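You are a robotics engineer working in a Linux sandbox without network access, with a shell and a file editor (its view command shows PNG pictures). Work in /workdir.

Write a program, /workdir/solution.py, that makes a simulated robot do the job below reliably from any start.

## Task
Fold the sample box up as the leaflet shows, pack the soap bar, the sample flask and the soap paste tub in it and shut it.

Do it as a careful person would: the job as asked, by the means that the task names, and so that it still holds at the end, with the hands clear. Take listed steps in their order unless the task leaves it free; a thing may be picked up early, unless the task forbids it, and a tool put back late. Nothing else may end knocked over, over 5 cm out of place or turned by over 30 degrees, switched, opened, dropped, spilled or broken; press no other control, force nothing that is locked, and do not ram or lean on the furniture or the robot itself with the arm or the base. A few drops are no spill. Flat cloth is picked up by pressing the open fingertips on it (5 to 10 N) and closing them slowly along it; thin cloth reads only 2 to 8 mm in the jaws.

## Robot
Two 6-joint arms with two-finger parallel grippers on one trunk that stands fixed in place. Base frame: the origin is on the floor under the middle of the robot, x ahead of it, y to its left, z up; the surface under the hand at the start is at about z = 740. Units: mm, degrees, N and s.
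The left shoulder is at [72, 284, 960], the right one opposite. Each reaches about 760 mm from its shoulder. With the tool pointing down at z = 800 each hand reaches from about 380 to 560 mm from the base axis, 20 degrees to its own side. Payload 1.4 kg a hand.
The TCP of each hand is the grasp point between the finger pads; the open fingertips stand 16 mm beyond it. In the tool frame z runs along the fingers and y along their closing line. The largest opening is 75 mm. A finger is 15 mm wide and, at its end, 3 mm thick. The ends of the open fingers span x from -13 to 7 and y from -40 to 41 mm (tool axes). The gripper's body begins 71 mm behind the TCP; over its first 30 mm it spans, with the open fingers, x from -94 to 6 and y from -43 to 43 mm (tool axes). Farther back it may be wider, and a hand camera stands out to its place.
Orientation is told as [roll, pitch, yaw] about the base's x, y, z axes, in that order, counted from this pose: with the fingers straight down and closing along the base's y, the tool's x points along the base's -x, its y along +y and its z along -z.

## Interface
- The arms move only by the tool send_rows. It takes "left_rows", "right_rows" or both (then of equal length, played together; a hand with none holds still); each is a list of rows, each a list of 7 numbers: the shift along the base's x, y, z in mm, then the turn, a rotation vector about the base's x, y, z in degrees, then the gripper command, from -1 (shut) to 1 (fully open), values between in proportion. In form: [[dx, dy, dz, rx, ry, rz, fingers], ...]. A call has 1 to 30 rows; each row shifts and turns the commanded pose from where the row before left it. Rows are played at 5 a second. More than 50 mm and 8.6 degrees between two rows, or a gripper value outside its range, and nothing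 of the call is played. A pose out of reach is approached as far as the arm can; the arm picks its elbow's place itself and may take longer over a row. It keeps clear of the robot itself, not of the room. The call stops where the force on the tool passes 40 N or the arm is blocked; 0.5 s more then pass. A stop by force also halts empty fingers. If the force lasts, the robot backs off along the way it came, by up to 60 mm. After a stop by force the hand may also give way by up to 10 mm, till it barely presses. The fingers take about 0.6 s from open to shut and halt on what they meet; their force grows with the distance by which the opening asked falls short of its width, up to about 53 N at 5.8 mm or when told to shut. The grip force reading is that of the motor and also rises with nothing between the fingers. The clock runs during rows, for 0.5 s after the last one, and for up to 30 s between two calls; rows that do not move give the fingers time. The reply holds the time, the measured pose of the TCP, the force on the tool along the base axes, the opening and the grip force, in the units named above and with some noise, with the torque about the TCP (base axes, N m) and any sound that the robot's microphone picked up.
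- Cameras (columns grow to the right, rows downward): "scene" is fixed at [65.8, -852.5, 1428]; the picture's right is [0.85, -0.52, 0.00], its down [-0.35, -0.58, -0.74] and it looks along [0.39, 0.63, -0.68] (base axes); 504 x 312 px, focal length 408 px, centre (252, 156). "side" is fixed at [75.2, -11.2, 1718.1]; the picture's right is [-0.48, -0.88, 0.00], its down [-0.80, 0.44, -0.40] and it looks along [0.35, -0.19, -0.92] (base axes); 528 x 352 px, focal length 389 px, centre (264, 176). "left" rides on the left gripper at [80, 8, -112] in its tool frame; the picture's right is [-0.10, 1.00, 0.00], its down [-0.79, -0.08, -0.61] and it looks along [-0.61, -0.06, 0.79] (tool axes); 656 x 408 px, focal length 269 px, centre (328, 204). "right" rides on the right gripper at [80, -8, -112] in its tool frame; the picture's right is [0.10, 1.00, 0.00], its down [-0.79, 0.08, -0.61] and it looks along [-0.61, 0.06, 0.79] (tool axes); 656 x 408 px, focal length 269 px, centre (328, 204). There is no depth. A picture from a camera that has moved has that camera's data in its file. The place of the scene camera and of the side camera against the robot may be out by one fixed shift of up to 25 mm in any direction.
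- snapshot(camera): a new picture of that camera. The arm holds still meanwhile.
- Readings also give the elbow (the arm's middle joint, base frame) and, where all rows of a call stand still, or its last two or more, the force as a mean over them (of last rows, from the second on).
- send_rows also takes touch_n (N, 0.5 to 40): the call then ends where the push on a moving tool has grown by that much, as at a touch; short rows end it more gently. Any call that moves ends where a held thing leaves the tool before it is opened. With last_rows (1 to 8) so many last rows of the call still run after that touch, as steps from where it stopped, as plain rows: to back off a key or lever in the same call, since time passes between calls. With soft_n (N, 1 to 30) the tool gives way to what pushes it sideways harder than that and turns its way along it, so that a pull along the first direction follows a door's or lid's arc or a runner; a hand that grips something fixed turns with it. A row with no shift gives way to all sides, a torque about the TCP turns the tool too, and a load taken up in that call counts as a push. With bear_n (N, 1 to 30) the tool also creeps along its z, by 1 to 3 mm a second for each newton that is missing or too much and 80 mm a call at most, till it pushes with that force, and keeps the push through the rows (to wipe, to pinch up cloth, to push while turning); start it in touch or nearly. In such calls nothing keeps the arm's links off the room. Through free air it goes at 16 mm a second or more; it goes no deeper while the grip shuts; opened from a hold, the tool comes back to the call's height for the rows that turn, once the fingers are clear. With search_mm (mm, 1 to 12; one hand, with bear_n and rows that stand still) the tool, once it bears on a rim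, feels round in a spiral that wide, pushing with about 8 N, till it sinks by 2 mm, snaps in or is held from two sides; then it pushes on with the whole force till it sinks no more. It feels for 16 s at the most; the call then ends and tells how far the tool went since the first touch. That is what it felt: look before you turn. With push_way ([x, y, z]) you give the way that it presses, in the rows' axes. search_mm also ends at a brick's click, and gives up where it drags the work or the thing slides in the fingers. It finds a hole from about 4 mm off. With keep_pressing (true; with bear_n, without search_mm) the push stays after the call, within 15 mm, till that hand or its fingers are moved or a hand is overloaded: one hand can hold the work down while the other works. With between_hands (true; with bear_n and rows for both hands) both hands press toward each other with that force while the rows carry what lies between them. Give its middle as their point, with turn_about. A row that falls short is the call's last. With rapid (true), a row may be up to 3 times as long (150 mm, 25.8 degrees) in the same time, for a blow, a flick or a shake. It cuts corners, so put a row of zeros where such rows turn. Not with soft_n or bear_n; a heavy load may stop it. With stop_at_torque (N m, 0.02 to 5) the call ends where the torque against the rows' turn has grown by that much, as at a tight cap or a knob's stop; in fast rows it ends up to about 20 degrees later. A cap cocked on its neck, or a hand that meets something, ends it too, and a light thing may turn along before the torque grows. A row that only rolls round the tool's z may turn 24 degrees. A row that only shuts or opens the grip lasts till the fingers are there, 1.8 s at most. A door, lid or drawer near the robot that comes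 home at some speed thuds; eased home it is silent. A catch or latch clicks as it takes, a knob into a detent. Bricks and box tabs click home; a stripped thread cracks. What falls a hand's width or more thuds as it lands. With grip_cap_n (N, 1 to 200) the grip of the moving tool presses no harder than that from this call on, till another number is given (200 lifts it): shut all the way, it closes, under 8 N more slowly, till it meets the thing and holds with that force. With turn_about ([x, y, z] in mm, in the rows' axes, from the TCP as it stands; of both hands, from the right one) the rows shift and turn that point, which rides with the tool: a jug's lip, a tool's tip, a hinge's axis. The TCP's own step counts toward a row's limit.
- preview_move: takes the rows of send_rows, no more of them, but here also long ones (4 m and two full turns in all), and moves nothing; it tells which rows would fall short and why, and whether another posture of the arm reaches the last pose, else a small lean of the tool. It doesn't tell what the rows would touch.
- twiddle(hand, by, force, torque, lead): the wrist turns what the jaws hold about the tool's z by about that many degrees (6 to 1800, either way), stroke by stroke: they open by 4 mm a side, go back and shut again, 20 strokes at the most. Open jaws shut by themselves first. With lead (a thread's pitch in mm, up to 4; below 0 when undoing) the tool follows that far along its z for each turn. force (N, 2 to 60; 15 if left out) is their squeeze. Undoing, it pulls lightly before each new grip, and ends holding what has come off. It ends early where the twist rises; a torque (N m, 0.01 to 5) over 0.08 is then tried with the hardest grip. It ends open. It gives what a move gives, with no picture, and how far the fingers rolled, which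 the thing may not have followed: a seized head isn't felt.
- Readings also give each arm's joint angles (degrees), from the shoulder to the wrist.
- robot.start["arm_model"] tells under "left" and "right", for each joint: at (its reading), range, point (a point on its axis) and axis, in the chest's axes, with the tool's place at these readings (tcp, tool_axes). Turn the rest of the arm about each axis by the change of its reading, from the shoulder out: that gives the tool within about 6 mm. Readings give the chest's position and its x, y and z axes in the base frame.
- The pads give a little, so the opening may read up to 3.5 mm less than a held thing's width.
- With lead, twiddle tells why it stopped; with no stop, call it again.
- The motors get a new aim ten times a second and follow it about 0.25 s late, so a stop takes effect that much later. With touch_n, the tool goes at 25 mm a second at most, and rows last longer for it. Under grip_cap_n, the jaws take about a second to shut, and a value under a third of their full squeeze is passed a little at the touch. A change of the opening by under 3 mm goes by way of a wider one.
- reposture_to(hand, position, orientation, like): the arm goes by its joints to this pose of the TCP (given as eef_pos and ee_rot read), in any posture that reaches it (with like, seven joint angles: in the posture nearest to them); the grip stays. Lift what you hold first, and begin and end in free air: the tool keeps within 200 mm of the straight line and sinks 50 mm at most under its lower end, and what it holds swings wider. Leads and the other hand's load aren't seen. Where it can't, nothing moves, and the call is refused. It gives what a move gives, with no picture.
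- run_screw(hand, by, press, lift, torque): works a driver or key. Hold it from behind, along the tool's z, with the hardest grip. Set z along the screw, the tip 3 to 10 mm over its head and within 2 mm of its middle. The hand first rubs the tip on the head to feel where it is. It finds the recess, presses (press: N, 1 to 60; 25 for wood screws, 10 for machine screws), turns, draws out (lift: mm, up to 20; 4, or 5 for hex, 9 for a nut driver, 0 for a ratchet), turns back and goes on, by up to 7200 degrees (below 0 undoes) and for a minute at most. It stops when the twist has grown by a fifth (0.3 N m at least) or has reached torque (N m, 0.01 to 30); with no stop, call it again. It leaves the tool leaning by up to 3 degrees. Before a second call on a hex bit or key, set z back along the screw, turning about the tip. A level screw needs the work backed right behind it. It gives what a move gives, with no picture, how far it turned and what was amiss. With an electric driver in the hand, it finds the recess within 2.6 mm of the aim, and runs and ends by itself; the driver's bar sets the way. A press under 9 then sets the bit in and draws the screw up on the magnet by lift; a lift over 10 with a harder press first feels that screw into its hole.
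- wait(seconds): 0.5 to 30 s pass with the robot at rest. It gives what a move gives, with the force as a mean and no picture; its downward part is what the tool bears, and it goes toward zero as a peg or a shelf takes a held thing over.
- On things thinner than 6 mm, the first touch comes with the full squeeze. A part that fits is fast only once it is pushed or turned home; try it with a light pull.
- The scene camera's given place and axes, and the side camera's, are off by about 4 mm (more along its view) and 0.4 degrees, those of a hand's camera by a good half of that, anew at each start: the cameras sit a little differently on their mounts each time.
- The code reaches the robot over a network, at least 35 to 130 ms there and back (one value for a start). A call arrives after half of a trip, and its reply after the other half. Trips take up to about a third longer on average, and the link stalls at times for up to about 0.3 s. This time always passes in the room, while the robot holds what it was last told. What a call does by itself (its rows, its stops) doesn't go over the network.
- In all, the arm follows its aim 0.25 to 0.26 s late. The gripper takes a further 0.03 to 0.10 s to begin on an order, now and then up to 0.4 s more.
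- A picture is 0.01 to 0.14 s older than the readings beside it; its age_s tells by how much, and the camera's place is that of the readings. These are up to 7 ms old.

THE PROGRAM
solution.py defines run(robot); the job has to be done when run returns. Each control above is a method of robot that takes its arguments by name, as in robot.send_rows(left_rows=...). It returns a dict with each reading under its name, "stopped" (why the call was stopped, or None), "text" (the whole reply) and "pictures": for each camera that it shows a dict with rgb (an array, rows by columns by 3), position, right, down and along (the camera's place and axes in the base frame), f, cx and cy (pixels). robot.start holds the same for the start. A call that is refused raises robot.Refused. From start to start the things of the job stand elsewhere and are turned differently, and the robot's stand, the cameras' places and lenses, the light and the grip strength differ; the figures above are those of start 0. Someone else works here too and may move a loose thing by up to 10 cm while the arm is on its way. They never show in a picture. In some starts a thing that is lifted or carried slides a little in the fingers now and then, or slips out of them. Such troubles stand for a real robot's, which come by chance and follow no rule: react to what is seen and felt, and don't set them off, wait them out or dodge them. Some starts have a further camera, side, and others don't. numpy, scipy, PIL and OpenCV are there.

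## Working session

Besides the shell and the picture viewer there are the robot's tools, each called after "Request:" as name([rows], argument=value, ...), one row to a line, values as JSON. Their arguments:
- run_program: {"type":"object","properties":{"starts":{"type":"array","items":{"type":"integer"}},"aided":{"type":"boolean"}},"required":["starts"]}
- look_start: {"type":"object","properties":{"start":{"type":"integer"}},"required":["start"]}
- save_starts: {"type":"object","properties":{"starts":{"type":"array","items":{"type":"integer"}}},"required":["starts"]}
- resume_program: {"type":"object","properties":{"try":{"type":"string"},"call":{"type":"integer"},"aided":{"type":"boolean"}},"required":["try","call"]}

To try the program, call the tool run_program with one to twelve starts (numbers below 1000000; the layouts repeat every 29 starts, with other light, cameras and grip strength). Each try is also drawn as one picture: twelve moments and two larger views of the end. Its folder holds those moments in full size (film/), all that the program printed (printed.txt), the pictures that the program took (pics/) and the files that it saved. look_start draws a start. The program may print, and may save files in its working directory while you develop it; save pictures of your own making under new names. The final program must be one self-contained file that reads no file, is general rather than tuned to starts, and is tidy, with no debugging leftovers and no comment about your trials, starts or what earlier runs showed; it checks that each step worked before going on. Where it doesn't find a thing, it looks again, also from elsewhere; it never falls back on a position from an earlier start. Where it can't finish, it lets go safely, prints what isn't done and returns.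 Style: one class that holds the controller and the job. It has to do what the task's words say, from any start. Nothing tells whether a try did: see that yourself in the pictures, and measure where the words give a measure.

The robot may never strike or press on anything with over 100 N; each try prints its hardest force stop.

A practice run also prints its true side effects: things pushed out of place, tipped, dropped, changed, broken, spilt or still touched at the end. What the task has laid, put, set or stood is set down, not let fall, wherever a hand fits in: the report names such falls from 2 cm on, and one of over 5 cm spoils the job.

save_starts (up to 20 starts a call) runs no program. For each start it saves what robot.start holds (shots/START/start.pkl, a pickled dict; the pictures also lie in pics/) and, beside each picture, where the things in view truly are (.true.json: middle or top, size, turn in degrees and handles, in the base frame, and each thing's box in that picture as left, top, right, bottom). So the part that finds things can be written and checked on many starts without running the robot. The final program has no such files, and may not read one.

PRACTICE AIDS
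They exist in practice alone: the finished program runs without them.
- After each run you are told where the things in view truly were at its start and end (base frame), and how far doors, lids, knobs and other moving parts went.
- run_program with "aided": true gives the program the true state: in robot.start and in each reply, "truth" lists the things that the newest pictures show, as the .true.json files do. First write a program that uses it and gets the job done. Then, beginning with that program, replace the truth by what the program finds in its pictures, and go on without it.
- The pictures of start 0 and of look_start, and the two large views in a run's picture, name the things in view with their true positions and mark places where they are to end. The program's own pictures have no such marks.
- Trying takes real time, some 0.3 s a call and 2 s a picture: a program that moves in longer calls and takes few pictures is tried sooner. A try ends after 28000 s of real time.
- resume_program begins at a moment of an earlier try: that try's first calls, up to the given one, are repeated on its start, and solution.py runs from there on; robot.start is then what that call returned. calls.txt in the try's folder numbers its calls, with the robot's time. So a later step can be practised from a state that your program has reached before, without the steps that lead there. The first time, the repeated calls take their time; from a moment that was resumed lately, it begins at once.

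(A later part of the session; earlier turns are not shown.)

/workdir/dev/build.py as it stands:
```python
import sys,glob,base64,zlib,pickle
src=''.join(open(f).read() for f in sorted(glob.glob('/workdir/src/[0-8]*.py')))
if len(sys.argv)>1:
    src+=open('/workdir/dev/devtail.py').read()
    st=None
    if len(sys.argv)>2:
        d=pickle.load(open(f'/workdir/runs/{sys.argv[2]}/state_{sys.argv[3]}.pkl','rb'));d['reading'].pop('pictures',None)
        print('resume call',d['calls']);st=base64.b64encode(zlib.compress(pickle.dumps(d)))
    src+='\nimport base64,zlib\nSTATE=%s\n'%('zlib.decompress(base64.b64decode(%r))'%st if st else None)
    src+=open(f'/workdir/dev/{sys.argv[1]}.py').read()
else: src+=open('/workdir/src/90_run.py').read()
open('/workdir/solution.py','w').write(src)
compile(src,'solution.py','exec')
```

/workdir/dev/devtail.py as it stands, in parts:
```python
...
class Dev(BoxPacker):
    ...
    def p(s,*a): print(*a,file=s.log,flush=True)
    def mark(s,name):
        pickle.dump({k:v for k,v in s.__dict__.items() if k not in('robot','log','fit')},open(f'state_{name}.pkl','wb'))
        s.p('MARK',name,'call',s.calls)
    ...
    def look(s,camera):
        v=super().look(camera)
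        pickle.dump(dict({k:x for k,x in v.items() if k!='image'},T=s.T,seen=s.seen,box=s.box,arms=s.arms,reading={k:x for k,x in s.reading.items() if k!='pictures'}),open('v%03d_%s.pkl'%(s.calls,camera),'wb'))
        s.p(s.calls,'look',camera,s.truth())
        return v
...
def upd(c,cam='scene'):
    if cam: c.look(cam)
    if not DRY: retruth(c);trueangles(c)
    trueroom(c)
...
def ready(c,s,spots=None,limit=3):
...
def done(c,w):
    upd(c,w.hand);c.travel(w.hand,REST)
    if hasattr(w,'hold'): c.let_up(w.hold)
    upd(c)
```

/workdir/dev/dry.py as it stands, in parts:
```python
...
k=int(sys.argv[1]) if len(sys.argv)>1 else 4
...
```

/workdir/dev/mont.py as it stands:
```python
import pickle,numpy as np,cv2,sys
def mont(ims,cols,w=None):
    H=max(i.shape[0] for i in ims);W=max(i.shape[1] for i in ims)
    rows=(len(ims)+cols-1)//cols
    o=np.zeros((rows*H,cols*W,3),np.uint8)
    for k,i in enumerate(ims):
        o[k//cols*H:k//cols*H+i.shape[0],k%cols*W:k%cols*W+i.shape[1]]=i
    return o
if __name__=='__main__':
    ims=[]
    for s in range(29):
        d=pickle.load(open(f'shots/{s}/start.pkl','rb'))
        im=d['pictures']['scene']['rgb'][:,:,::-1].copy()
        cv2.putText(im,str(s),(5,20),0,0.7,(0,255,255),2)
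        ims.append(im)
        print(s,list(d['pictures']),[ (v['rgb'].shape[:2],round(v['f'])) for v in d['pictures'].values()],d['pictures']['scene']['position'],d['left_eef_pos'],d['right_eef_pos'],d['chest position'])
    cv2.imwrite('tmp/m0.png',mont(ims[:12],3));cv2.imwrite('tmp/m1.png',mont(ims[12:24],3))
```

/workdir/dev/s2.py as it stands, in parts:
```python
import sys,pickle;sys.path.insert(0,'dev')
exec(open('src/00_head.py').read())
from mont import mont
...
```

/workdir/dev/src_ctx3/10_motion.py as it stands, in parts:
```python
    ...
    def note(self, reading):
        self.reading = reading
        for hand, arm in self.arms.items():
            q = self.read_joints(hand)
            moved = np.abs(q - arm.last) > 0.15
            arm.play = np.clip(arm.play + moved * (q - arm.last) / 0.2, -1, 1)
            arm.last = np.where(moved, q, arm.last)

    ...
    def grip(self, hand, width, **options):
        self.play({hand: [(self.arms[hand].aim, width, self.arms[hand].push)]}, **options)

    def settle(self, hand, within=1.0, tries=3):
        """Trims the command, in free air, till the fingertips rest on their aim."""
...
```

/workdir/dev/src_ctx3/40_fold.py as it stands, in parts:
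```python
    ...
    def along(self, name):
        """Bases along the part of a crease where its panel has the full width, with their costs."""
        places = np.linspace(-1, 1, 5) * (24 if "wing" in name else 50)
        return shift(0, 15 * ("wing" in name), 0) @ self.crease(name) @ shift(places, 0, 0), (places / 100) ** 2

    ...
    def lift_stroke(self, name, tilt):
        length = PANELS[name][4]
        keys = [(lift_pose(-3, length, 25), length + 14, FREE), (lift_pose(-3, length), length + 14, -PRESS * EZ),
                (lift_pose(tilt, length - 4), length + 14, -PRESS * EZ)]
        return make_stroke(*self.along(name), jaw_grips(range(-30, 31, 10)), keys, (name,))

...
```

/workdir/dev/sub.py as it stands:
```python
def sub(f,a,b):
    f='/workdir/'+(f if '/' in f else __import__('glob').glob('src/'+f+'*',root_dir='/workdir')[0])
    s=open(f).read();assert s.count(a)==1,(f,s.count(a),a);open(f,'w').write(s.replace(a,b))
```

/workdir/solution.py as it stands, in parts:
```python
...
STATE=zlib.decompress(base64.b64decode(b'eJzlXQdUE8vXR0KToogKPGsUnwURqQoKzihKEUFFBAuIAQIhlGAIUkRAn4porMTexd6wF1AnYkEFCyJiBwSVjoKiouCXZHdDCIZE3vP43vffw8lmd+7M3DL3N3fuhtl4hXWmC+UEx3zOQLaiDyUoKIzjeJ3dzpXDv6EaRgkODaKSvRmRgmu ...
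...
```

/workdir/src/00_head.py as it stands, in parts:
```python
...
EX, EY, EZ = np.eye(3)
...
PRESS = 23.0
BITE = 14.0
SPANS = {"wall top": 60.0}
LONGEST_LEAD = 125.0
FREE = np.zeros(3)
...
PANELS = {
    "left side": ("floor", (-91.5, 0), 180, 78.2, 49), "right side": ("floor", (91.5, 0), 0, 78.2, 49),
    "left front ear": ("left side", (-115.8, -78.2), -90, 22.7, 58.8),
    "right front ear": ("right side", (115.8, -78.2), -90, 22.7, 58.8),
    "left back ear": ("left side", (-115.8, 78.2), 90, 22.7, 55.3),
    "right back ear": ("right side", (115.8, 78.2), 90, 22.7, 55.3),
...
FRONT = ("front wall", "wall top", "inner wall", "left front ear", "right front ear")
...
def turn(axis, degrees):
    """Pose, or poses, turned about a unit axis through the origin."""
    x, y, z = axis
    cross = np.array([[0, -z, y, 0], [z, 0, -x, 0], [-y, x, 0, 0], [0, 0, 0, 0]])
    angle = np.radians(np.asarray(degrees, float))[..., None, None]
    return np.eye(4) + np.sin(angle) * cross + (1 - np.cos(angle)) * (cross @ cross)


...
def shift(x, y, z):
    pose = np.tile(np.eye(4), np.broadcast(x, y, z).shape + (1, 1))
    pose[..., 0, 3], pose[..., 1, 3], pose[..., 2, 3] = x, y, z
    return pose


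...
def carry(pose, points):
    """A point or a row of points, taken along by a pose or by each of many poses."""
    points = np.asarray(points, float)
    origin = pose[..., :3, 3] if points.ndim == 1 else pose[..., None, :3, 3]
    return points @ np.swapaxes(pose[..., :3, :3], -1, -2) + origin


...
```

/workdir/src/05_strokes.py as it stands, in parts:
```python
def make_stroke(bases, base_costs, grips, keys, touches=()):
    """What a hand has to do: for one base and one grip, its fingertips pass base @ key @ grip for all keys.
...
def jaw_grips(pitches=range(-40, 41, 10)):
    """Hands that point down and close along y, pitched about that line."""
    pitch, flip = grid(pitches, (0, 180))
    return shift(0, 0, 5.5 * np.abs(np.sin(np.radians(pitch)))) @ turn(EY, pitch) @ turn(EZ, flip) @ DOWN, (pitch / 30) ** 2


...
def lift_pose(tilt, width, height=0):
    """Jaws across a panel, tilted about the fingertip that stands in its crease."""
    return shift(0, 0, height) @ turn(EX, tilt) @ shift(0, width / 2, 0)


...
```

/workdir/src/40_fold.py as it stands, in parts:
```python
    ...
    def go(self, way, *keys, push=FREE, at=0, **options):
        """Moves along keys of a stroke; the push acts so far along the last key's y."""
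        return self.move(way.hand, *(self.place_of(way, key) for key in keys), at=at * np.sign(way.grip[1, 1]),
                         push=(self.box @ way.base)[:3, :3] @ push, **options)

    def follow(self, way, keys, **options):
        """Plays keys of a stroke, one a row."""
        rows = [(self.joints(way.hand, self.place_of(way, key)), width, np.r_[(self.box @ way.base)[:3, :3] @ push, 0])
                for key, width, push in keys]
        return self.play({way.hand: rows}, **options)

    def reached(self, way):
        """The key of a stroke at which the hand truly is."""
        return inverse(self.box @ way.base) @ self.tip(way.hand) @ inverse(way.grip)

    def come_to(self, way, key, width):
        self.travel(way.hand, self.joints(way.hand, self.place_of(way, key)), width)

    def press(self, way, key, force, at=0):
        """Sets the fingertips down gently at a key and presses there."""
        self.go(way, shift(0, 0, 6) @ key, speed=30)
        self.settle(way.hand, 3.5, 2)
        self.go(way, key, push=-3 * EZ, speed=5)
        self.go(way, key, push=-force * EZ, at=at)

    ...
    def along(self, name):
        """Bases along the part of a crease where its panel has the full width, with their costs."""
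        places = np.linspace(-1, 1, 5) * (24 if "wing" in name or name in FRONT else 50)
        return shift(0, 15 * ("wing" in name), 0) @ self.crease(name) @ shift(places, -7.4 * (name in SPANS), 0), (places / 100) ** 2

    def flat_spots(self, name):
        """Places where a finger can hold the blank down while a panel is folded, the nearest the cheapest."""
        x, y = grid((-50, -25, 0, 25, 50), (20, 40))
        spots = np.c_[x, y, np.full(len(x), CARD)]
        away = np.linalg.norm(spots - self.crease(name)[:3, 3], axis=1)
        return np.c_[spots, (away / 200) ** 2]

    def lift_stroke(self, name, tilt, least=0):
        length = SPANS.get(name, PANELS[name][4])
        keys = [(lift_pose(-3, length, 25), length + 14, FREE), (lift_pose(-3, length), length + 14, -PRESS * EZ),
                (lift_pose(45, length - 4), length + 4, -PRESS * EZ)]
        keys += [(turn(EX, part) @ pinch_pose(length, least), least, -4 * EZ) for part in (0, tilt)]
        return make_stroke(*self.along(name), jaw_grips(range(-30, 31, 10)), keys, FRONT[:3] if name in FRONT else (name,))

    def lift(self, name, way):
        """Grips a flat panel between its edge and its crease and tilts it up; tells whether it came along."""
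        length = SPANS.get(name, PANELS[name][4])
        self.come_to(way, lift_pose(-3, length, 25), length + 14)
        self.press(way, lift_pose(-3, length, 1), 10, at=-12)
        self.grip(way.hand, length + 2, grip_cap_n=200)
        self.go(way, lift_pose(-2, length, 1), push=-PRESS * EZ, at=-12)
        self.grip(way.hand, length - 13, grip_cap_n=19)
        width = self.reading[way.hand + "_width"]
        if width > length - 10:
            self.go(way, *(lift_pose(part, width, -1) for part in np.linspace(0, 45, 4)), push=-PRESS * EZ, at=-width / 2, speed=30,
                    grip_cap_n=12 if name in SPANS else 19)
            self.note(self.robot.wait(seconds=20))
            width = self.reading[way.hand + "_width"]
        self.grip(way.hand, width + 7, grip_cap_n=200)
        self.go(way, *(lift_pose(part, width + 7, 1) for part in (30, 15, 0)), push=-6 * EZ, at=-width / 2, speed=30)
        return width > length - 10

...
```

```bash
cd /workdir; dev/k
```

```text
203 546.1 R aim[0 -153 3] e[-4.1 -0.6 -1.7] F[-3 1 13] w74.1 g0
205 548.6 R aim[0 -153 4] e[-6.8 0.9 -5.] F[-4 -1 25] w62.5 g2
206 554.2 R aim[0 -153 4] e[-7.5 0.5 -5.5] F[-3 -2 26] w61.6 g16
207 557.5 R aim[0 -143 24] e[-4.5 -1.9 -6.5] F[-4 -3 24] w48.3 g11 iw=21 wt=30
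209 579.1 R aim[0 -143 24] e[-4.5 -2.8 -5.1] F[0 -1 23] w53.4 g0 iw=11 wt=10
MARK raised call 214
218 597.9 L aim[0 40 3] e[-2.8 2.7 2.1] F[0 2 9] w0.0 g40 box(384 121 741 y33 t0)
223 608.0 R aim[-12 -173 7] e[-1.4 -1.5 -3.8] F[8 -4 -2] w0.0 g43 iw=12 wt=11
224 610.2 R aim[-12 -164 32] e[-2.1 6.7 2.9] F[5 -4 -2] w0.0 g43 fw=10 iw=21 wt=23
225 612.4 R aim[-12 -148 54] e[-1.8 6.4 0.7] F[8 -4 -3] w0.0 g43 fw=25 iw=22 wt=25
226 614.6 R aim[-12 -128 70] e[-2.1 5.4 1.3] F[6 -4 -2] w0.0 g43 fw=43
227 616.6 R aim[-12 -110 79] e[0.6 9.3 4.] F[8 -4 -1] w0.0 g43 fw=59 wt=24
228 618.7 R aim[-12 -90 84] e[0.7 11.7 2.] F[9 -2 -1] w0.0 g43 fw=75 iw=21 wt=23
229 620.7 R aim[-12 -70 83] e[0.4 10.7 0.1] F[8 -1 -1] w0.0 g43 fw=88 iw=20 wt=22
MARK up call 229
230 622.3 R aim[-12 -67 73] e[-1.7 10.8 0.5] F[-1 0 6] w15.7 g0 Lfe=92 Rfe=92 fw=91 iw=25 wt=28
231 623.7 R aim[-12 -68 64] e[-1.5 11.1 8.] F[0 -1 12] w28.7 g0 iw=24 wt=31
232 625.2 R aim[-12 -69 54] e[-1.6 15.6 17.6] F[2 0 14] w39.7 g0 Lfe=93 Rfe=93 wt=39
233 627.1 R aim[-12 -68 51] e[-2.5 18.7 14.6] F[1 0 10] w39.1 g0 Lfe=95 Rfe=95 iw=23 wt=51
234 628.5 R aim[-12 -67 48] e[-2.6 21.4 9.7] F[-6 -2 16] w36.8 g0 Lfe=98 Rfe=98 Rs=85 iw=24 wt=64
235 629.9 R aim[-12 -67 43] e[-2.4 21.8 10.8] F[-6 -2 19] w34.9 g0 Ls=86 Rs=86 wt=70
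236 632.1 R aim[-12 -68 36] e[-15.5 31.8 -31.3] F[-2 2 6] w33.6 g0 Lfe=91 Ls=91 Rfe=91 Rs=91 fw=90 iw=58 wt=98
237 634.1 R aim[-12 -71 31] e[-16.1 34.5 -27.7] F[-6 1 9] w31.7 g0 Lfe=90 Rfe=90
MARK over call 238
239 635.8 R aim[-12 -78 22] e[-16.1 27.8 -22.6] F[5 5 12] w0.3 g11 iw=57 wt=97
243 look right Rs=90 fw=89
MARK rolled call 243
245 646.9 R aim[-28 -51 0] e[1.4 6.6 3.3] F[0 2 0] w13.9 g0 Ls=90
246 647.7 R aim[-28 -51 0] e[1.4 9.5 3.7] F[3 2 1] w21.9 g0 iw=58
MARK front call 248
```

```bash
cd /workdir; cat dev/v.py; cat dev/z.py; ls runs/065_start18 runs/065_start18/film runs/065_start18/pics
```

```text
import sys,glob,pickle,cv2,os;sys.path.insert(0,'/workdir/dev')
from mont import mont
a=sys.argv[1:]
d=sorted(glob.glob('/workdir/runs/*'),key=os.path.getmtime)[-1] if not a or a[0]=='-' else glob.glob('/workdir/runs/'+a[0]+'*')[0]
fs=sorted(glob.glob(d+'/v*.pkl'))
if len(a)>1: fs=[f for f in fs if any((k in os.path.basename(f)) if not '-' in k else int(k.split('-')[0])<=int(os.path.basename(f)[1:].split('_')[0])<=int(k.split('-')[1]) for k in a[1:])]
ims=[];import numpy;cv2.imwrite('/workdir/tmp/m.png',numpy.zeros((8,8),"uint8"))
for f in fs:
    im=pickle.load(open(f,'rb'))['rgb'][:,:,::-1].copy()
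    if 'left' in f[-12:] or 'right' in f[-12:]: im=cv2.resize(im[::-1,::-1],(528,328),interpolation=cv2.INTER_AREA)
    cv2.putText(im,os.path.basename(f)[1:-4],(4,16),0,.55,(0,255,255),1);ims.append(im)
cv2.imwrite('/workdir/tmp/m.png',mont(ims,3 if len(ims)!=4 and len(ims)>2 else 2))
# zoomed crops: z.py run x0 y0 x1 y1 scale ids...   (coords in 180deg-rotated full-size picture)
import sys,glob,pickle,cv2,os;sys.path.insert(0,'/workdir/dev')
from mont import mont
a=sys.argv[1:]
d=sorted(glob.glob('/workdir/runs/*'),key=os.path.getmtime)[-1] if a[0]=='-' else glob.glob('/workdir/runs/'+a[0]+'*')[0]
x0,y0,x1,y1=map(int,a[1:5]);s=float(a[5]);ims=[]
for k in a[6:]:
  for f in glob.glob(d+'/v%03d_*.pkl'%int(k)):
    im=pickle.load(open(f,'rb'))['rgb'][:,:,::-1]
    if 'left' in f[-12:] or 'right' in f[-12:]: im=im[::-1,::-1]
    im=cv2.resize(im[y0:y1,x0:x1],None,fx=s,fy=s,interpolation=cv2.INTER_CUBIC)
    cv2.putText(im,os.path.basename(f)[1:-4],(4,16),0,.55,(0,255,255),1);ims.append(im)
cv2.imwrite('/workdir/tmp/m.png',mont(ims,min(len(ims),max(1,1500//ims[0].shape[1]))))
runs/065_start18:
calls.txt
film
film.png
log.txt
moves.pk
pics
printed.txt
solution.py
state_front.pkl
state_over.pkl
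state_raised.pkl
state_rolled.pkl
state_up.pkl
v198_scene.pkl
v212_right.pkl
v214_scene.pkl
v238_right.pkl
v243_right.pkl
v248_right.pkl

runs/065_start18/film:
00_285s.png
01_319s.png
02_337s.png
03_376s.png
04_396s.png
05_440s.png
06_463s.png
07_516s.png
08_536s.png
09_578s.png
10_588s.png
11_649s.png

runs/065_start18/pics:
236_scene.json
236_scene.png
237_scene.json
237_scene.png
252_right.json
252_right.png
254_scene.json
254_scene.png
279_right.json
279_right.png
284_right.json
284_right.png
289_right.json
289_right.png
```

View /workdir/runs/065_start18/film.png

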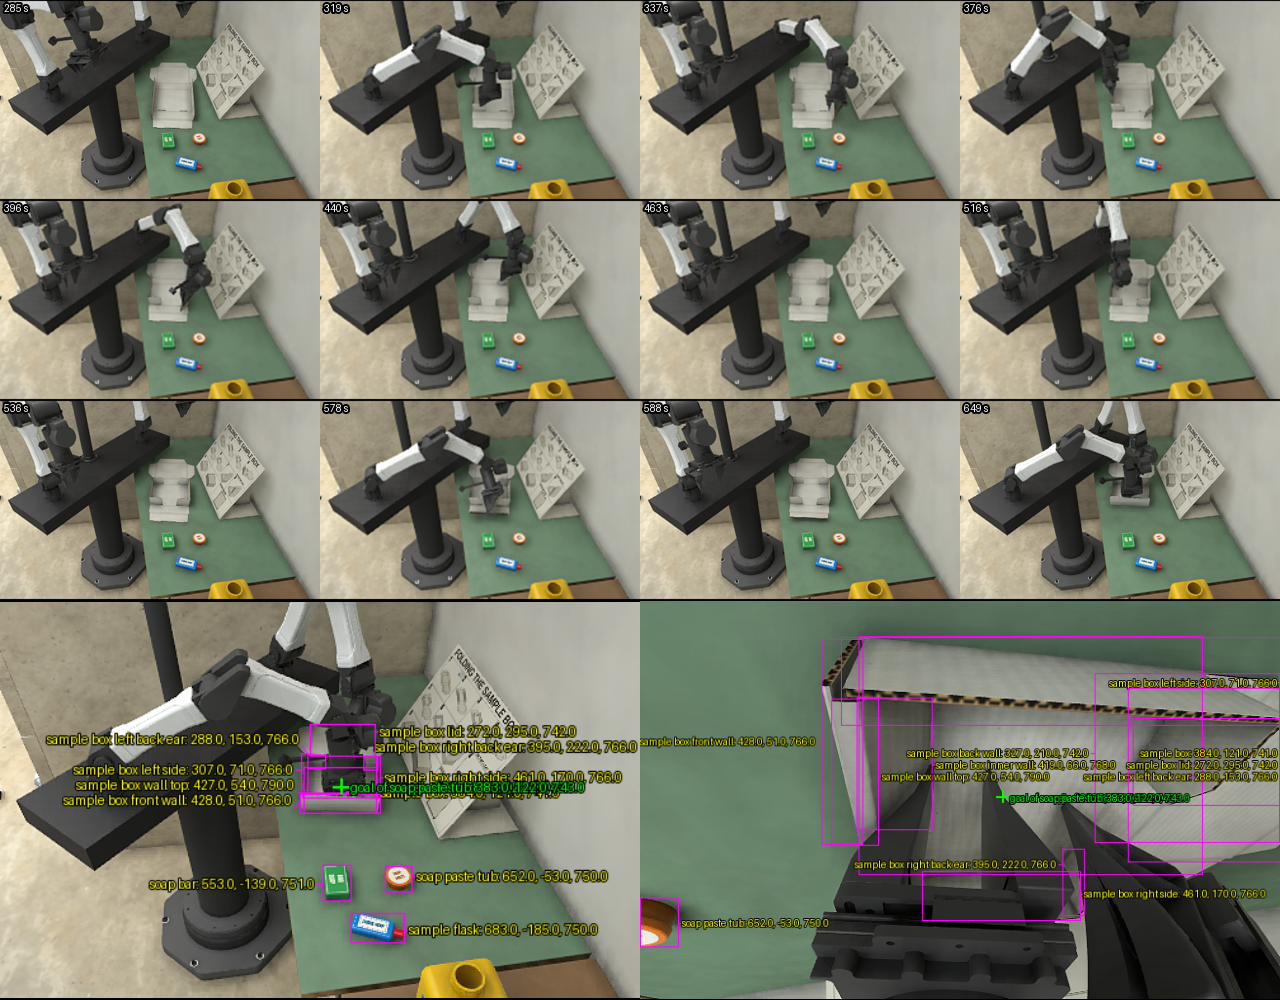

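```bash
cd /workdir
cat > src/45_front.py <<'E'
    @staticmethod
    def raise_key(angle, short=0):
        """A key with a fingertip under the inner wall, pushing the front wall up to an angle."""
        edge = carry(turn(EX, angle) @ shift(0, 49.1, 0) @ turn(EX, np.interp(angle, (0, 10), (30, 40))), (0, 52.6, -4.5))
        tip = edge - carry(turn(EX, max(72, angle + 40)), 16 * EY) + short * EY
        tip[2] = max(tip[2], 3)
        push = carry(turn(EX, max(55, angle + 15)), np.interp(angle, (-1, 12, 40), (0, 4.5, 3.4)) * EZ)
        width = np.interp(angle, (25, 75), (0, 58))
        return shift(*tip) @ turn(EX, -35) @ shift(0, width / 2, 0), width, push

    @staticmethod
    def roll_key(angle):
        """A key with the inner fingertip rolling the inner wall over while the other comes to back the front wall."""
        tilt, width, inward, down = (np.interp(angle, (40, 55, 70, 95, 130), values) for values in (
            (35, 35, 28, 8, 0), (58, 58, 58, 48, 32), (3.5, 3, 2, 1, 0), (1, 7, 8, 11, 13)))
        tip = carry(shift(0, 0, 49.1) @ turn(EX, angle), (0, 2.5, 36)) + 1.5 * EY
        return shift(*tip) @ turn(EX, -tilt) @ shift(0, width / 2, 0), width, (0, -inward, -down)

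    def roll_stroke(self):
        keys = [self.raise_key(-1, 18), self.raise_key(15), self.raise_key(60), self.roll_key(50), self.roll_key(95),
                (shift(0, -3.4, 15), 26, -15 * EZ)]
        return make_stroke(*self.along("front wall"), jaw_grips(range(-20, 21, 10)), keys, FRONT)

    def roll_front(self, way):
        start = self.raise_key(-1, 18)[0]
        self.come_to(way, shift(0, 10, 35) @ start, 0)
        self.go(way, start, speed=40)
        self.settle(way.hand, 2)
        self.go(way, self.raise_key(-1)[0], speed=25)
        for chunk in np.array_split(np.arange(0, 90, 2), 6):
            self.follow(way, [self.raise_key(angle) for angle in chunk])
        self.mark("up")
        for chunk in np.array_split(np.arange(40, 131, 3), 8):
            self.follow(way, [self.roll_key(angle) for angle in chunk])
        self.look(way.hand)
        self.mark("over")
        self.follow(way, [(shift(0, y, z), 0, (0, 0, -10)) for y, z in np.linspace((-12, 26), (-3.4, 20), 5)], grip_cap_n=30)
        self.grip(way.hand, 0)
        self.grip(way.hand, 0, grip_cap_n=200)
        self.note(self.robot.wait(seconds=5))
        self.look(way.hand)
        self.mark("rolled")
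        self.go(way, self.reached(way))
        self.grip(way.hand, 14)
        self.grip(way.hand, 22)
        self.grip(way.hand, 30)
        self.look(way.hand)

E
cat > dev/h3.py <<'E'
def run(robot):
    c=Dev(robot,STATE);upd(c)
    if c.angles['inner wall']<10:
        n='inner wall';w=ready(c,c.lift_stroke(n,0,40),None,2);c.lift(n,w);c.go(w,lift_pose(0,56,40),width=60);done(c,w);c.mark('raised')
    c.w=ready(c,c.roll_stroke(),c.flat_spots('front wall'),5);c.roll_front(c.w)
    c.mark('front')
E
python3 - <<'E'
exec(open('dev/sub.py').read())
import re
for f in ('src/00_head.py','src/40_fold.py'):
    s=open(f).read()
    s=s.replace('SPANS = {"wall top": 60.0}\n','').replace('SPANS.get(name, PANELS[name][4])','PANELS[name][4]').replace('-7.4 * (name in SPANS)','0').replace(''', speed=30,
                    grip_cap_n=12 if name in SPANS else 19)''',', speed=30)')
    open(f,'w').write(s)
E
grep -n SPANS src/*; python3 dev/build.py h3 063_start18 ears; python3 dev/dry.py 18
```

```text
resume call 197
dry ok 2s
```

Request:
resume_program(try="063_start18", call=197, aided=true)

```text
start 18: the program ran to its end; ended at 650 s after 53 calls; force stops 0; side effects: sample box is still touched; sample box roll is still touched; sample box inner is still touched; picture: runs/066_start18/film.png
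truly, at the start (base frame, mm): sample box middle [424.0, 93.0, 741.0], turned 34.0 degrees; soap bar middle [553.0, -139.0, 751.0], turned -49.0 degrees; sample box inside top [423.0, 94.0, 743.0], turned 34.0 degrees; sample flask middle [683.0, -185.0, 750.0], turned 19.0 degrees; soap paste tub middle [652.0, -53.0, 750.0], turned 60.0 degrees; sample box left back ear middle [269.0, 117.0, 741.0], turned to 0.0 degrees (shut 90.0, open 0.0); sample box back wall middle [365.0, 181.0, 741.0], turned to -0.0 degrees (shut 90.0, open 0.0); sample box left side middle [328.0, 29.0, 741.0], turned to 0.0 degrees (shut 90.0, open 0.0); sample box left lid wing middle [220.0, 209.0, 741.0], turned to 0.0 degrees (shut 90.0, open 0.0); sample box left front ear middle [388.0, -61.0, 741.0], turned to -0.0 degrees (shut 90.0, open 0.0); sample box lid middle [309.0, 265.0, 741.0], turned to 0.0 degrees (shut 90.0, open 0.0); sample box front wall middle [483.0, 5.0, 741.0], turned to -0.0 degrees (shut 90.0, open 0.0); sample box right back ear middle [462.0, 245.0, 741.0], turned to 0.0 degrees (shut 90.0, open 0.0); sample box right side middle [521.0, 157.0, 741.0], turned to 0.0 degrees (shut 90.0, open 0.0); sample box wall top middle [499.0, -19.0, 741.0], turned to -0.0 degrees (shut 90.0, open 0.0); sample box right lid wing middle [396.0, 327.0, 741.0], turned to 0.0 degrees (shut 90.0, open 0.0)
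truly, at the end (base frame, mm): sample box middle [387.0, 116.0, 741.0], turned 32.0 degrees; soap bar middle [553.0, -139.0, 751.0], turned -49.0 degrees; sample box inside top [386.0, 117.0, 743.0], turned 32.0 degrees; sample flask middle [683.0, -185.0, 750.0], turned 19.0 degrees; soap paste tub middle [652.0, -53.0, 750.0], turned 60.0 degrees; sample box front wall middle [436.0, 37.0, 764.0], turned to 63.3 degrees (shut 90.0, open 0.0); sample box left front ear middle [374.0, 15.0, 769.0], turned to 89.4 degrees (shut 90.0, open 0.0); sample box wall top middle [443.0, 27.0, 789.0], turned to 3.6 degrees (shut 90.0, open 0.0); sample box inner wall middle [434.0, 42.0, 807.0], turned to 73.1 degrees (shut 90.0, open 0.0); sample box back wall middle [330.0, 205.0, 741.0], turned to 0.2 degrees (shut 90.0, open 0.0); sample box left back ear middle [289.0, 147.0, 768.0], turned to 88.9 degrees (shut 90.0, open 0.0); sample box right back ear middle [401.0, 218.0, 769.0], turned to 88.2 degrees (shut 90.0, open 0.0); sample box right front ear middle [484.0, 83.0, 769.0], turned to 87.9 degrees (shut 90.0, open 0.0); sample box left side middle [308.0, 65.0, 766.0], turned to 84.8 degrees (shut 90.0, open 0.0); sample box right side middle [466.0, 166.0, 766.0], turned to 84.2 degrees (shut 90.0, open 0.0); sample box lid middle [276.0, 291.0, 742.0], turned to -0.2 degrees (shut 90.0, open 0.0)
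truly, parts that move: sample box left back ear turns from 90 (shut) to 0 (open) degrees: 0 at the start, 0 to 89.1 on the way, 88.9 at the end; sample box back wall turns from 90 (shut) to 0 (open) degrees: -0 at the start, -0 to 0.2 on the way, 0.2 at the end; sample box left side turns from 90 (shut) to 0 (open) degrees: 0 at the start, 0 to 84.9 on the way, 84.8 at the end; sample box left lid wing turns from 90 (shut) to 0 (open) degrees: 0 at the start, 0 to 0.5 on the way, 0.5 at the end; sample box left front ear turns from 90 (shut) to 0 (open) degrees: -0 at the start, -0 to 90.6 on the way, 89.4 at the end; sample box lid turns from 90 (shut) to 0 (open) degrees: 0 at the start, -0.2 to 0.1 on the way, -0.2 at the end; sample box front wall turns from 90 (shut) to 0 (open) degrees: -0 at the start, -0.6 to 90.5 on the way, 63.3 at the end; sample box right back ear turns from 90 (shut) to 0 (open) degrees: 0 at the start, 0 to 88.4 on the way, 88.2 at the end
```

```bash
cd /workdir; dev/k
```

```text
202 545.2 R aim[0 -160 4] e[-3.3 -0.7 -0.8] F[1 2 6] w59.6 g0
204 547.2 R aim[0 -160 4] e[-3.9 -0.8 -2.1] F[-2 0 13] w48.2 g5 box(387 116 742 y33 t0)
207 557.6 R aim[0 -153 19] e[-4.3 2.5 -3.5] F[-3 -1 25] w42.5 g16 iw=47 wt=2
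209 579.0 R aim[0 -153 19] e[-4.1 0.7 -2.4] F[1 -1 23] w47.8 g0 iw=25
210 582.2 R aim[0 -162 5] e[-3.4 -3.6 -0.5] F[6 0 5] w49.0 g0 iw=22
211 583.6 R aim[0 -165 44] e[3. -0.8 1.5] F[0 1 -1] w60.1 g0
MARK raised call 214
225 608.7 R aim[-12 -174 8] e[-2.2 -2.6 -1.3] F[8 -5 -1] w0.0 g43 iw=23
226 611.0 R aim[-12 -159 39] e[-2.6 8. 6.2] F[8 -6 -2] w0.0 g43 fw=13 iw=43 wt=9
227 613.7 R aim[-12 -144 58] e[-2.6 6.9 4.5] F[7 -4 -2] w5.2 g0 fw=31
228 615.9 R aim[-12 -133 67] e[-1.8 5.9 5.8] F[9 -4 0] w24.0 g0 fw=46 iw=42
229 618.5 R aim[-12 -121 70] e[-1.7 9. 5.7] F[7 -4 1] w40.2 g0 fw=61 iw=41
230 620.5 R aim[-12 -108 68] e[-1.7 11.4 5.7] F[7 -3 1] w57.0 g0 fw=75 iw=40 wt=8
231 622.5 R aim[-12 -89 66] e[-1.3 11.6 3.4] F[8 -2 0] w57.7 g0 fw=88
MARK up call 231
232 623.9 R aim[-12 -82 60] e[-1.6 12.5 2.8] F[2 -1 5] w58.0 g1 Lfe=91 Rfe=91 fw=91 iw=46 wt=10
233 625.3 R aim[-12 -78 55] e[-2.5 11.8 -5.2] F[6 -1 3] w57.9 g1 iw=64 wt=13
234 627.3 R aim[-12 -75 52] e[-3.6 8.4 -10.8] F[-1 0 2] w56.5 g1 Lfe=90 Rfe=90 fw=90 iw=84
235 629.3 R aim[-12 -73 50] e[-4.4 4.7 -13.1] F[-4 0 2] w52.1 g0 Rfe=89 fw=88 iw=100 wt=11
236 631.2 R aim[-12 -70 46] e[-19.8 -5.9 -35.2] F[-7 -2 2] w47.7 g0 Lfe=89 Rfe=88 fw=64 iw=63 wt=2
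237 633.1 R aim[-12 -69 40] e[-20.1 -10.4 -31.2] F[-3 -1 5] w41.0 g1 fw=66 iw=66
238 635.0 R aim[-12 -69 34] e[-21. -12.1 -31.7] F[-7 -3 4] w36.5 g0 fw=68 iw=71 wt=4
239 636.8 R aim[-12 -70 30] e[-20.7 -14.3 -27.2] F[-8 -3 6] w33.9 g22 box(387 116 741 y32 t0) fw=69
MARK over call 240
241 638.6 R aim[-12 -78 22] e[-20.6 -9. -21.4] F[9 0 10] w33.9 g27 fw=66 iw=72
245 look right fw=65 iw=73
MARK rolled call 245
246 647.1 R aim[-33 -88 1] e[-0.3 -1.7 0.6] F[3 1 6] w33.3 g53 fw=64
249 649.6 R aim[-33 -88 1] e[-0.7 -2.6 0.8] F[2 0 5] w33.3 g34 fw=63
MARK front call 250
```

```bash
cd /workdir; python3 - <<'E'
exec(open('dev/sub.py').read())
sub('00','BITE = 14.0\n','BITE = 14.0\nSPANS = {"wall top": 58.0}\n')
s=open('src/40_fold.py').read()
s=s.replace('length = PANELS[name][4]','length = SPANS.get(name, PANELS[name][4])').replace('shift(places, 0, 0), (places','shift(places, -5.4 * (name in SPANS), 0), (places').replace('''at=-width / 2, speed=30)
            self.note''','''at=-width / 2, speed=30,
                    grip_cap_n=12 if name in SPANS else 19)
            self.note''')
open('src/40_fold.py','w').write(s)
sub('45','''(40, 55, 70, 95, 130), values) for values in (
            (35, 35, 28, 8, 0), (58, 58, 58, 48, 32), (3.5, 3, 2, 1, 0), (1, 7, 8, 11, 13)))''','''(40, 55, 75, 100, 130), values) for values in (
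            (35, 35, 35, 30, 18), (58, 58, 56, 48, 36), (3.5, 3.5, 3, 3, 2), (1, 5, 7, 9, 11)))''')
sub('45','''[(shift(0, y, z), 0, (0, 0, -10)) for y, z in np.linspace((-12, 26), (-3.4, 20), 5)]''','''[(shift(0, y, 20) @ turn(EX, tilt), 0, (0, 0, -10)) for y, tilt in np.linspace((-11, -15), (-3.4, 0), 5)]''')
E
sed -i "s/n='inner wall';w=/n='wall top';w=/; s/lift_pose(0,56,40),width=60/lift_pose(0,66,40),width=70/" dev/h3.py; grep -n SPANS src/*; python3 dev/build.py h3 063_start18 ears; python3 dev/dry.py 18
```

```text
src/00_head.py:21:SPANS = {"wall top": 58.0}
src/40_fold.py:43:        return shift(0, 15 * ("wing" in name), 0) @ self.crease(name) @ shift(places, -5.4 * (name in SPANS), 0), (places / 100) ** 2
src/40_fold.py:53:        length = SPANS.get(name, PANELS[name][4])
src/40_fold.py:61:        length = SPANS.get(name, PANELS[name][4])
src/40_fold.py:70:                    grip_cap_n=12 if name in SPANS else 19)
src/40_fold.py:79:        length = SPANS.get(name, PANELS[name][4])
resume call 197
dry ok 1s
```

Request:
resume_program(try="063_start18", call=197, aided=true)

```text
start 18: the program ran to its end; ended at 646 s after 50 calls; force stops 0; side effects: sample box is still touched; picture: runs/067_start18/film.png
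truly, at the start (base frame, mm): sample box middle [424.0, 93.0, 741.0], turned 34.0 degrees; soap bar middle [553.0, -139.0, 751.0], turned -49.0 degrees; sample box inside top [423.0, 94.0, 743.0], turned 34.0 degrees; sample flask middle [683.0, -185.0, 750.0], turned 19.0 degrees; soap paste tub middle [652.0, -53.0, 750.0], turned 60.0 degrees; sample box left back ear middle [269.0, 117.0, 741.0], turned to 0.0 degrees (shut 90.0, open 0.0); sample box back wall middle [365.0, 181.0, 741.0], turned to -0.0 degrees (shut 90.0, open 0.0); sample box left side middle [328.0, 29.0, 741.0], turned to 0.0 degrees (shut 90.0, open 0.0); sample box left lid wing middle [220.0, 209.0, 741.0], turned to 0.0 degrees (shut 90.0, open 0.0); sample box left front ear middle [388.0, -61.0, 741.0], turned to -0.0 degrees (shut 90.0, open 0.0); sample box lid middle [309.0, 265.0, 741.0], turned to 0.0 degrees (shut 90.0, open 0.0); sample box front wall middle [483.0, 5.0, 741.0], turned to -0.0 degrees (shut 90.0, open 0.0); sample box right back ear middle [462.0, 245.0, 741.0], turned to 0.0 degrees (shut 90.0, open 0.0); sample box right side middle [521.0, 157.0, 741.0], turned to 0.0 degrees (shut 90.0, open 0.0); sample box wall top middle [499.0, -19.0, 741.0], turned to -0.0 degrees (shut 90.0, open 0.0); sample box right lid wing middle [396.0, 327.0, 741.0], turned to 0.0 degrees (shut 90.0, open 0.0)
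truly, at the end (base frame, mm): sample box middle [385.0, 120.0, 741.0], turned 32.0 degrees; soap bar middle [553.0, -139.0, 751.0], turned -49.0 degrees; sample box inside top [384.0, 121.0, 743.0], turned 32.0 degrees; sample flask middle [683.0, -185.0, 750.0], turned 19.0 degrees; soap paste tub middle [652.0, -53.0, 750.0], turned 60.0 degrees; sample box front wall middle [428.0, 51.0, 766.0], turned to 89.8 degrees (shut 90.0, open 0.0); sample box inner wall middle [425.0, 57.0, 769.0], turned to 107.7 degrees (shut 90.0, open 0.0); sample box left front ear middle [373.0, 20.0, 767.0], turned to 89.6 degrees (shut 90.0, open 0.0); sample box wall top middle [427.0, 53.0, 792.0], turned to 71.1 degrees (shut 90.0, open 0.0); sample box right back ear middle [397.0, 221.0, 767.0], turned to 88.2 degrees (shut 90.0, open 0.0); sample box back wall middle [328.0, 209.0, 741.0], turned to 0.2 degrees (shut 90.0, open 0.0); sample box right side middle [463.0, 169.0, 766.0], turned to 88.4 degrees (shut 90.0, open 0.0); sample box right front ear middle [480.0, 87.0, 767.0], turned to 89.6 degrees (shut 90.0, open 0.0); sample box left back ear middle [288.0, 152.0, 767.0], turned to 88.8 degrees (shut 90.0, open 0.0); sample box left side middle [307.0, 70.0, 766.0], turned to 88.4 degrees (shut 90.0, open 0.0); sample box lid middle [274.0, 295.0, 742.0], turned to -0.2 degrees (shut 90.0, open 0.0)
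truly, parts that move: sample box left back ear turns from 90 (shut) to 0 (open) degrees: 0 at the start, 0 to 89.1 on the way, 88.8 at the end; sample box back wall turns from 90 (shut) to 0 (open) degrees: -0 at the start, -0 to 0.2 on the way, 0.2 at the end; sample box left side turns from 90 (shut) to 0 (open) degrees: 0 at the start, 0 to 89 on the way, 88.4 at the end; sample box left lid wing turns from 90 (shut) to 0 (open) degrees: 0 at the start, 0 to 0.5 on the way, 0.5 at the end; sample box left front ear turns from 90 (shut) to 0 (open) degrees: -0 at the start, -0 to 95.3 on the way, 89.6 at the end; sample box lid turns from 90 (shut) to 0 (open) degrees: 0 at the start, -0.2 to 0 on the way, -0.2 at the end; sample box front wall turns from 90 (shut) to 0 (open) degrees: -0 at the start, -0.3 to 90.8 on the way, 89.8 at the end; sample box right back ear turns from 90 (shut) to 0 (open) degrees: 0 at the start, 0 to 88.4 on the way, 88.2 at the end
```

```bash
cd /workdir; dev/k
```

```text
202 544.9 R aim[0 -154 4] e[-3.3 0.4 -0.] F[-1 2 7] w72.4 g0
205 548.3 R aim[0 -154 4] e[-7.5 -0. -5.6] F[-2 -1 27] w60.6 g2
206 553.9 R aim[0 -154 4] e[-7.8 -0.2 -5.7] F[-3 -2 25] w59.2 g15
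207 557.3 R aim[0 -145 23] e[-4.9 -1.9 -5.8] F[-2 -1 23] w48.3 g10 iw=24 wt=28
209 578.9 R aim[0 -145 23] e[-4.9 -2.8 -4.2] F[0 -2 23] w53.8 g0 iw=13 wt=9
211 583.3 R aim[0 -158 44] e[4.2 -1.8 2.3] F[0 0 -2] w70.1 g0 box(384 120 742 y32 t0) wt=8
MARK raised call 214
218 597.2 L aim[25 40 3] e[-1. 0.7 1.6] F[-2 2 9] w0.0 g40 box(384 120 741 y32 t0)
222 606.0 R aim[-12 -174 8] e[-2.8 -2.7 -2.8] F[7 -5 -2] w0.0 g43 wt=10
223 608.4 R aim[-12 -159 39] e[-3.3 7.2 5.3] F[10 -5 -2] w0.0 g43 fw=13 iw=25 wt=24
224 610.6 R aim[-12 -144 58] e[-3.5 5.6 4.1] F[8 -5 -2] w4.6 g0 fw=33 iw=24 wt=22
225 613.3 R aim[-12 -133 67] e[-4.1 7.4 6.4] F[8 -4 0] w24.2 g0 fw=50 iw=23 wt=21
226 615.4 R aim[-12 -121 70] e[-3.7 9.7 5.5] F[8 -4 0] w40.8 g0 fw=64
227 617.9 R aim[-12 -108 68] e[-3.3 13. 5.6] F[7 -2 1] w56.5 g0 fw=78 iw=22
228 619.9 R aim[-12 -89 66] e[-3.1 11.3 3.1] F[7 -2 0] w57.6 g0 Lfe=91 Rfe=91 box(385 120 741 y32 t0) fw=91 wt=20
MARK up call 228
229 621.3 R aim[-12 -82 60] e[-3.9 10.8 3.4] F[-2 -2 5] w57.5 g0 Rfe=92 iw=26 wt=25
230 622.8 R aim[-12 -77 54] e[-3.8 12.9 -1.6] F[0 -1 6] w57.7 g1 Lfe=92 Rfe=93 iw=33 wt=36
231 624.7 R aim[-12 -73 48] e[-4.2 12.3 -7.] F[0 0 5] w56.0 g1 Lfe=95 Rfe=95 iw=35 wt=52
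232 626.1 R aim[-12 -70 43] e[-4.6 8.2 -8.8] F[-3 -1 8] w51.9 g3 Rfe=96 Rs=85 fw=90 iw=39 wt=60
233 627.5 R aim[-12 -69 37] e[-4.9 6.3 -8.1] F[-1 -3 8] w48.9 g1 Ls=86 Rfe=95 Rs=86 fw=91 iw=48 wt=62
234 629.6 R aim[-12 -68 32] e[-7.7 4.5 -16.1] F[-4 0 4] w44.5 g1 Lfe=89 Ls=88 Rfe=89 Rs=88 fw=87 iw=54 wt=79
235 631.6 R aim[-12 -70 28] e[-9.7 5.4 -19.8] F[-4 0 6] w39.4 g1 Ls=89 Rs=89 fw=88 iw=59 wt=83
236 632.8 R aim[-12 -71 25] e[-9.9 5.4 -18.6] F[-5 -1 7] w35.9 g1 iw=63 wt=85
MARK over call 237
238 634.6 R aim[-12 -78 22] e[-10.1 5.1 -19.8] F[-6 -2 4] w19.7 g18 Lfe=90 Rfe=90 fw=89 iw=86 wt=81
239 635.4 R aim[-12 -78 22] e[-9.6 0.6 -19.6] F[-3 -1 5] w11.2 g16 Ls=88 Rs=88 fw=90 iw=108 wt=70
240 636.2 R aim[-12 -78 22] e[-9.4 -0.4 -19.2] F[-2 0 5] w8.5 g51 iw=109 wt=71
MARK rolled call 242
244 644.5 R aim[-21 -79 3] e[0.6 -1.2 1.1] F[0 0 0] w14.6 g0 iw=108
MARK front call 247
```

```bash
cd /workdir; dev/l over; tail -12 runs/067_start18/calls.txt | cut -c1-200; python3 dev/v.py - 230-999
```

```text
/workdir/runs/067_start18
238 634.6 R aim[-12 -78 22] e[-10.1 5.1 -19.8] F[-6 -2 4] w19.7 g18 Lfe=90 Rfe=90 fw=89 iw=86 wt=81
239 635.4 R aim[-12 -78 22] e[-9.6 0.6 -19.6] F[-3 -1 5] w11.2 g16 Ls=88 Rs=88 fw=90 iw=108 wt=70
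240 636.2 R aim[-12 -78 22] e[-9.4 -0.4 -19.2] F[-2 0 5] w8.5 g51 iw=109 wt=71
242 look right 
MARK rolled call 242
243 643.1 R aim[-21 -79 3] e[0.2 0.2 0.2] F[2 -1 4] w8.5 g51 
244 644.5 R aim[-21 -79 3] e[0.6 -1.2 1.1] F[0 0 0] w14.6 g0 iw=108
245 645.5 R aim[-21 -79 3] e[0.4 -1. 1.1] F[-1 -1 1] w22.6 g0 
246 646.4 R aim[-21 -79 3] e[0.6 -2.2 1.1] F[1 0 1] w30.4 g0 
247 look right 
MARK front call 247
236 632.8 s send_rows
237 632.9 s snapshot
238 634.6 s send_rows
239 635.4 s send_rows
240 636.2 s send_rows
241 641.8 s wait
242 641.9 s snapshot
243 643.1 s send_rows
244 644.5 s send_rows
245 645.5 s send_rows
246 646.4 s send_rows
247 646.5 s snapshot
```

View /workdir/tmp/m.png

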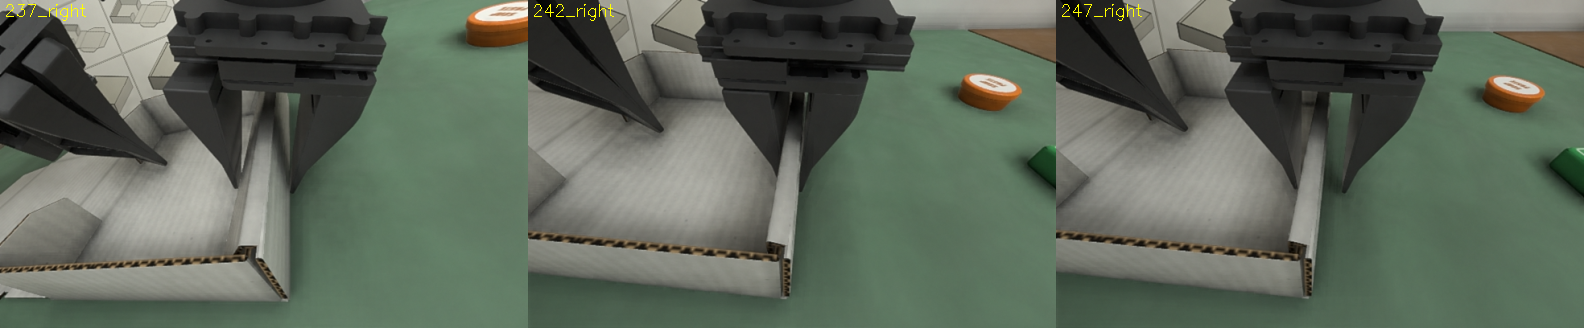

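```bash
cd /workdir; cat > dev/h4.py <<'E'
def run(robot):
    c=Dev(robot,STATE);way=c.w
    def tell(): c.p('=T',[k for k in c.reading if not k.startswith(('left','right','chest'))],[l for l in c.reading['text'].split('\n') if not l.startswith(('left','right','chest','clock'))])
    c.follow(way, [(shift(0, y, 20) @ turn(EX, tilt), 0, (0, 0, -10)) for y, tilt in np.linspace((-11, -15), (-3.4, 0), 5)], grip_cap_n=30);tell()
    c.grip(way.hand,0);tell()
    c.grip(way.hand,0,grip_cap_n=200);tell()
    c.go(way,c.reached(way));c.grip(way.hand,30)
    c.go(way,shift(0,-3.4,75));c.grip(way.hand,0);upd(c,way.hand)
    c.press(way,shift(0,-3.4,52),8);tell()
    for f in (14,20,26): c.go(way,push=-f*EZ);tell()
    c.go(way);c.go(way,shift(0,-3.4,85));done(c,way);c.mark('front')
E
python3 dev/build.py h4 067_start18 over; python3 dev/dry.py 18
```

```text
resume call 237
dry ok 1s
```

Request:
resume_program(try="067_start18", call=237, aided=true)

```text
start 18: the program ran to its end; ended at 666 s after 22 calls; force stops 0; side effects: none; picture: runs/068_start18/film.png
truly, at the start (base frame, mm): sample box middle [424.0, 93.0, 741.0], turned 34.0 degrees; soap bar middle [553.0, -139.0, 751.0], turned -49.0 degrees; sample box inside top [423.0, 94.0, 743.0], turned 34.0 degrees; sample flask middle [683.0, -185.0, 750.0], turned 19.0 degrees; soap paste tub middle [652.0, -53.0, 750.0], turned 60.0 degrees; sample box left back ear middle [269.0, 117.0, 741.0], turned to 0.0 degrees (shut 90.0, open 0.0); sample box back wall middle [365.0, 181.0, 741.0], turned to -0.0 degrees (shut 90.0, open 0.0); sample box left side middle [328.0, 29.0, 741.0], turned to 0.0 degrees (shut 90.0, open 0.0); sample box left lid wing middle [220.0, 209.0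, 741.0], turned to 0.0 degrees (shut 90.0, open 0.0); sample box left front ear middle [388.0, -61.0, 741.0], turned to -0.0 degrees (shut 90.0, open 0.0); sample box lid middle [309.0, 265.0, 741.0], turned to 0.0 degrees (shut 90.0, open 0.0); sample box front wall middle [483.0, 5.0, 741.0], turned to -0.0 degrees (shut 90.0, open 0.0); sample box right back ear middle [462.0, 245.0, 741.0], turned to 0.0 degrees (shut 90.0, open 0.0); sample box right side middle [521.0, 157.0, 741.0], turned to 0.0 degrees (shut 90.0, open 0.0); sample box wall top middle [499.0, -19.0, 741.0], turned to -0.0 degrees (shut 90.0, open 0.0); sample box right lid wing middle [396.0, 327.0, 741.0], turned to 0.0 degrees (shut 90.0, open 0.0)
truly, at the end (base frame, mm): sample box middle [386.0, 119.0, 742.0], turned 32.0 degrees; soap bar middle [553.0, -139.0, 751.0], turned -49.0 degrees; sample box inside top [385.0, 121.0, 743.0], turned 32.0 degrees; sample flask middle [683.0, -185.0, 750.0], turned 19.0 degrees; soap paste tub middle [652.0, -53.0, 750.0], turned 60.0 degrees; sample box lid middle [275.0, 294.0, 741.0], turned to 0.0 degrees (shut 90.0, open 0.0); sample box right lid wing middle [363.0, 354.0, 742.0], turned to 0.3 degrees (shut 90.0, open 0.0); sample box right back ear middle [400.0, 222.0, 769.0], turned to 88.2 degrees (shut 90.0, open 0.0); sample box lid flap middle [223.0, 376.0, 742.0], turned to 0.0 degrees (shut 90.0, open 0.0); sample box back wall middle [329.0, 209.0, 742.0], turned to -0.0 degrees (shut 90.0, open 0.0); sample box left back ear middle [288.0, 150.0, 768.0], turned to 88.8 degrees (shut 90.0, open 0.0); sample box left lid wing middle [184.0, 240.0, 742.0], turned to 0.4 degrees (shut 90.0, open 0.0); box folding leaflet middle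 [584.0, 322.0, 873.0], turned -45.0 degrees; sample box right side middle [465.0, 170.0, 766.0], turned to 84.2 degrees (shut 90.0, open 0.0); sample box left side middle [307.0, 69.0, 766.0], turned to 84.9 degrees (shut 90.0, open 0.0); sample box inner wall middle [434.0, 43.0, 799.0], turned to 50.6 degrees (shut 90.0, open 0.0)
truly, parts that move: sample box left back ear turns from 90 (shut) to 0 (open) degrees: 0 at the start, 0 to 89.1 on the way, 88.8 at the end; sample box back wall turns from 90 (shut) to 0 (open) degrees: -0 at the start, -0 to 0.2 on the way, -0 at the end; sample box left side turns from 90 (shut) to 0 (open) degrees: 0 at the start, 0 to 88.9 on the way, 84.9 at the end; sample box left lid wing turns from 90 (shut) to 0 (open) degrees: 0 at the start, 0 to 0.5 on the way, 0.4 at the end; sample box left front ear turns from 90 (shut) to 0 (open) degrees: -0 at the start, -0 to 95.3 on the way, 89 at the end; sample box lid turns from 90 (shut) to 0 (open) degrees: 0 at the start, -0.2 to 0 on the way, 0 at the end; sample box front wall turns from 90 (shut) to 0 (open) degrees: -0 at the start, -0.3 to 90.8 on the way, 51.5 at the end; sample box right back ear turns from 90 (shut) to 0 (open) degrees: 0 at the start, 0 to 88.4 on the way, 88.2 at the end
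```

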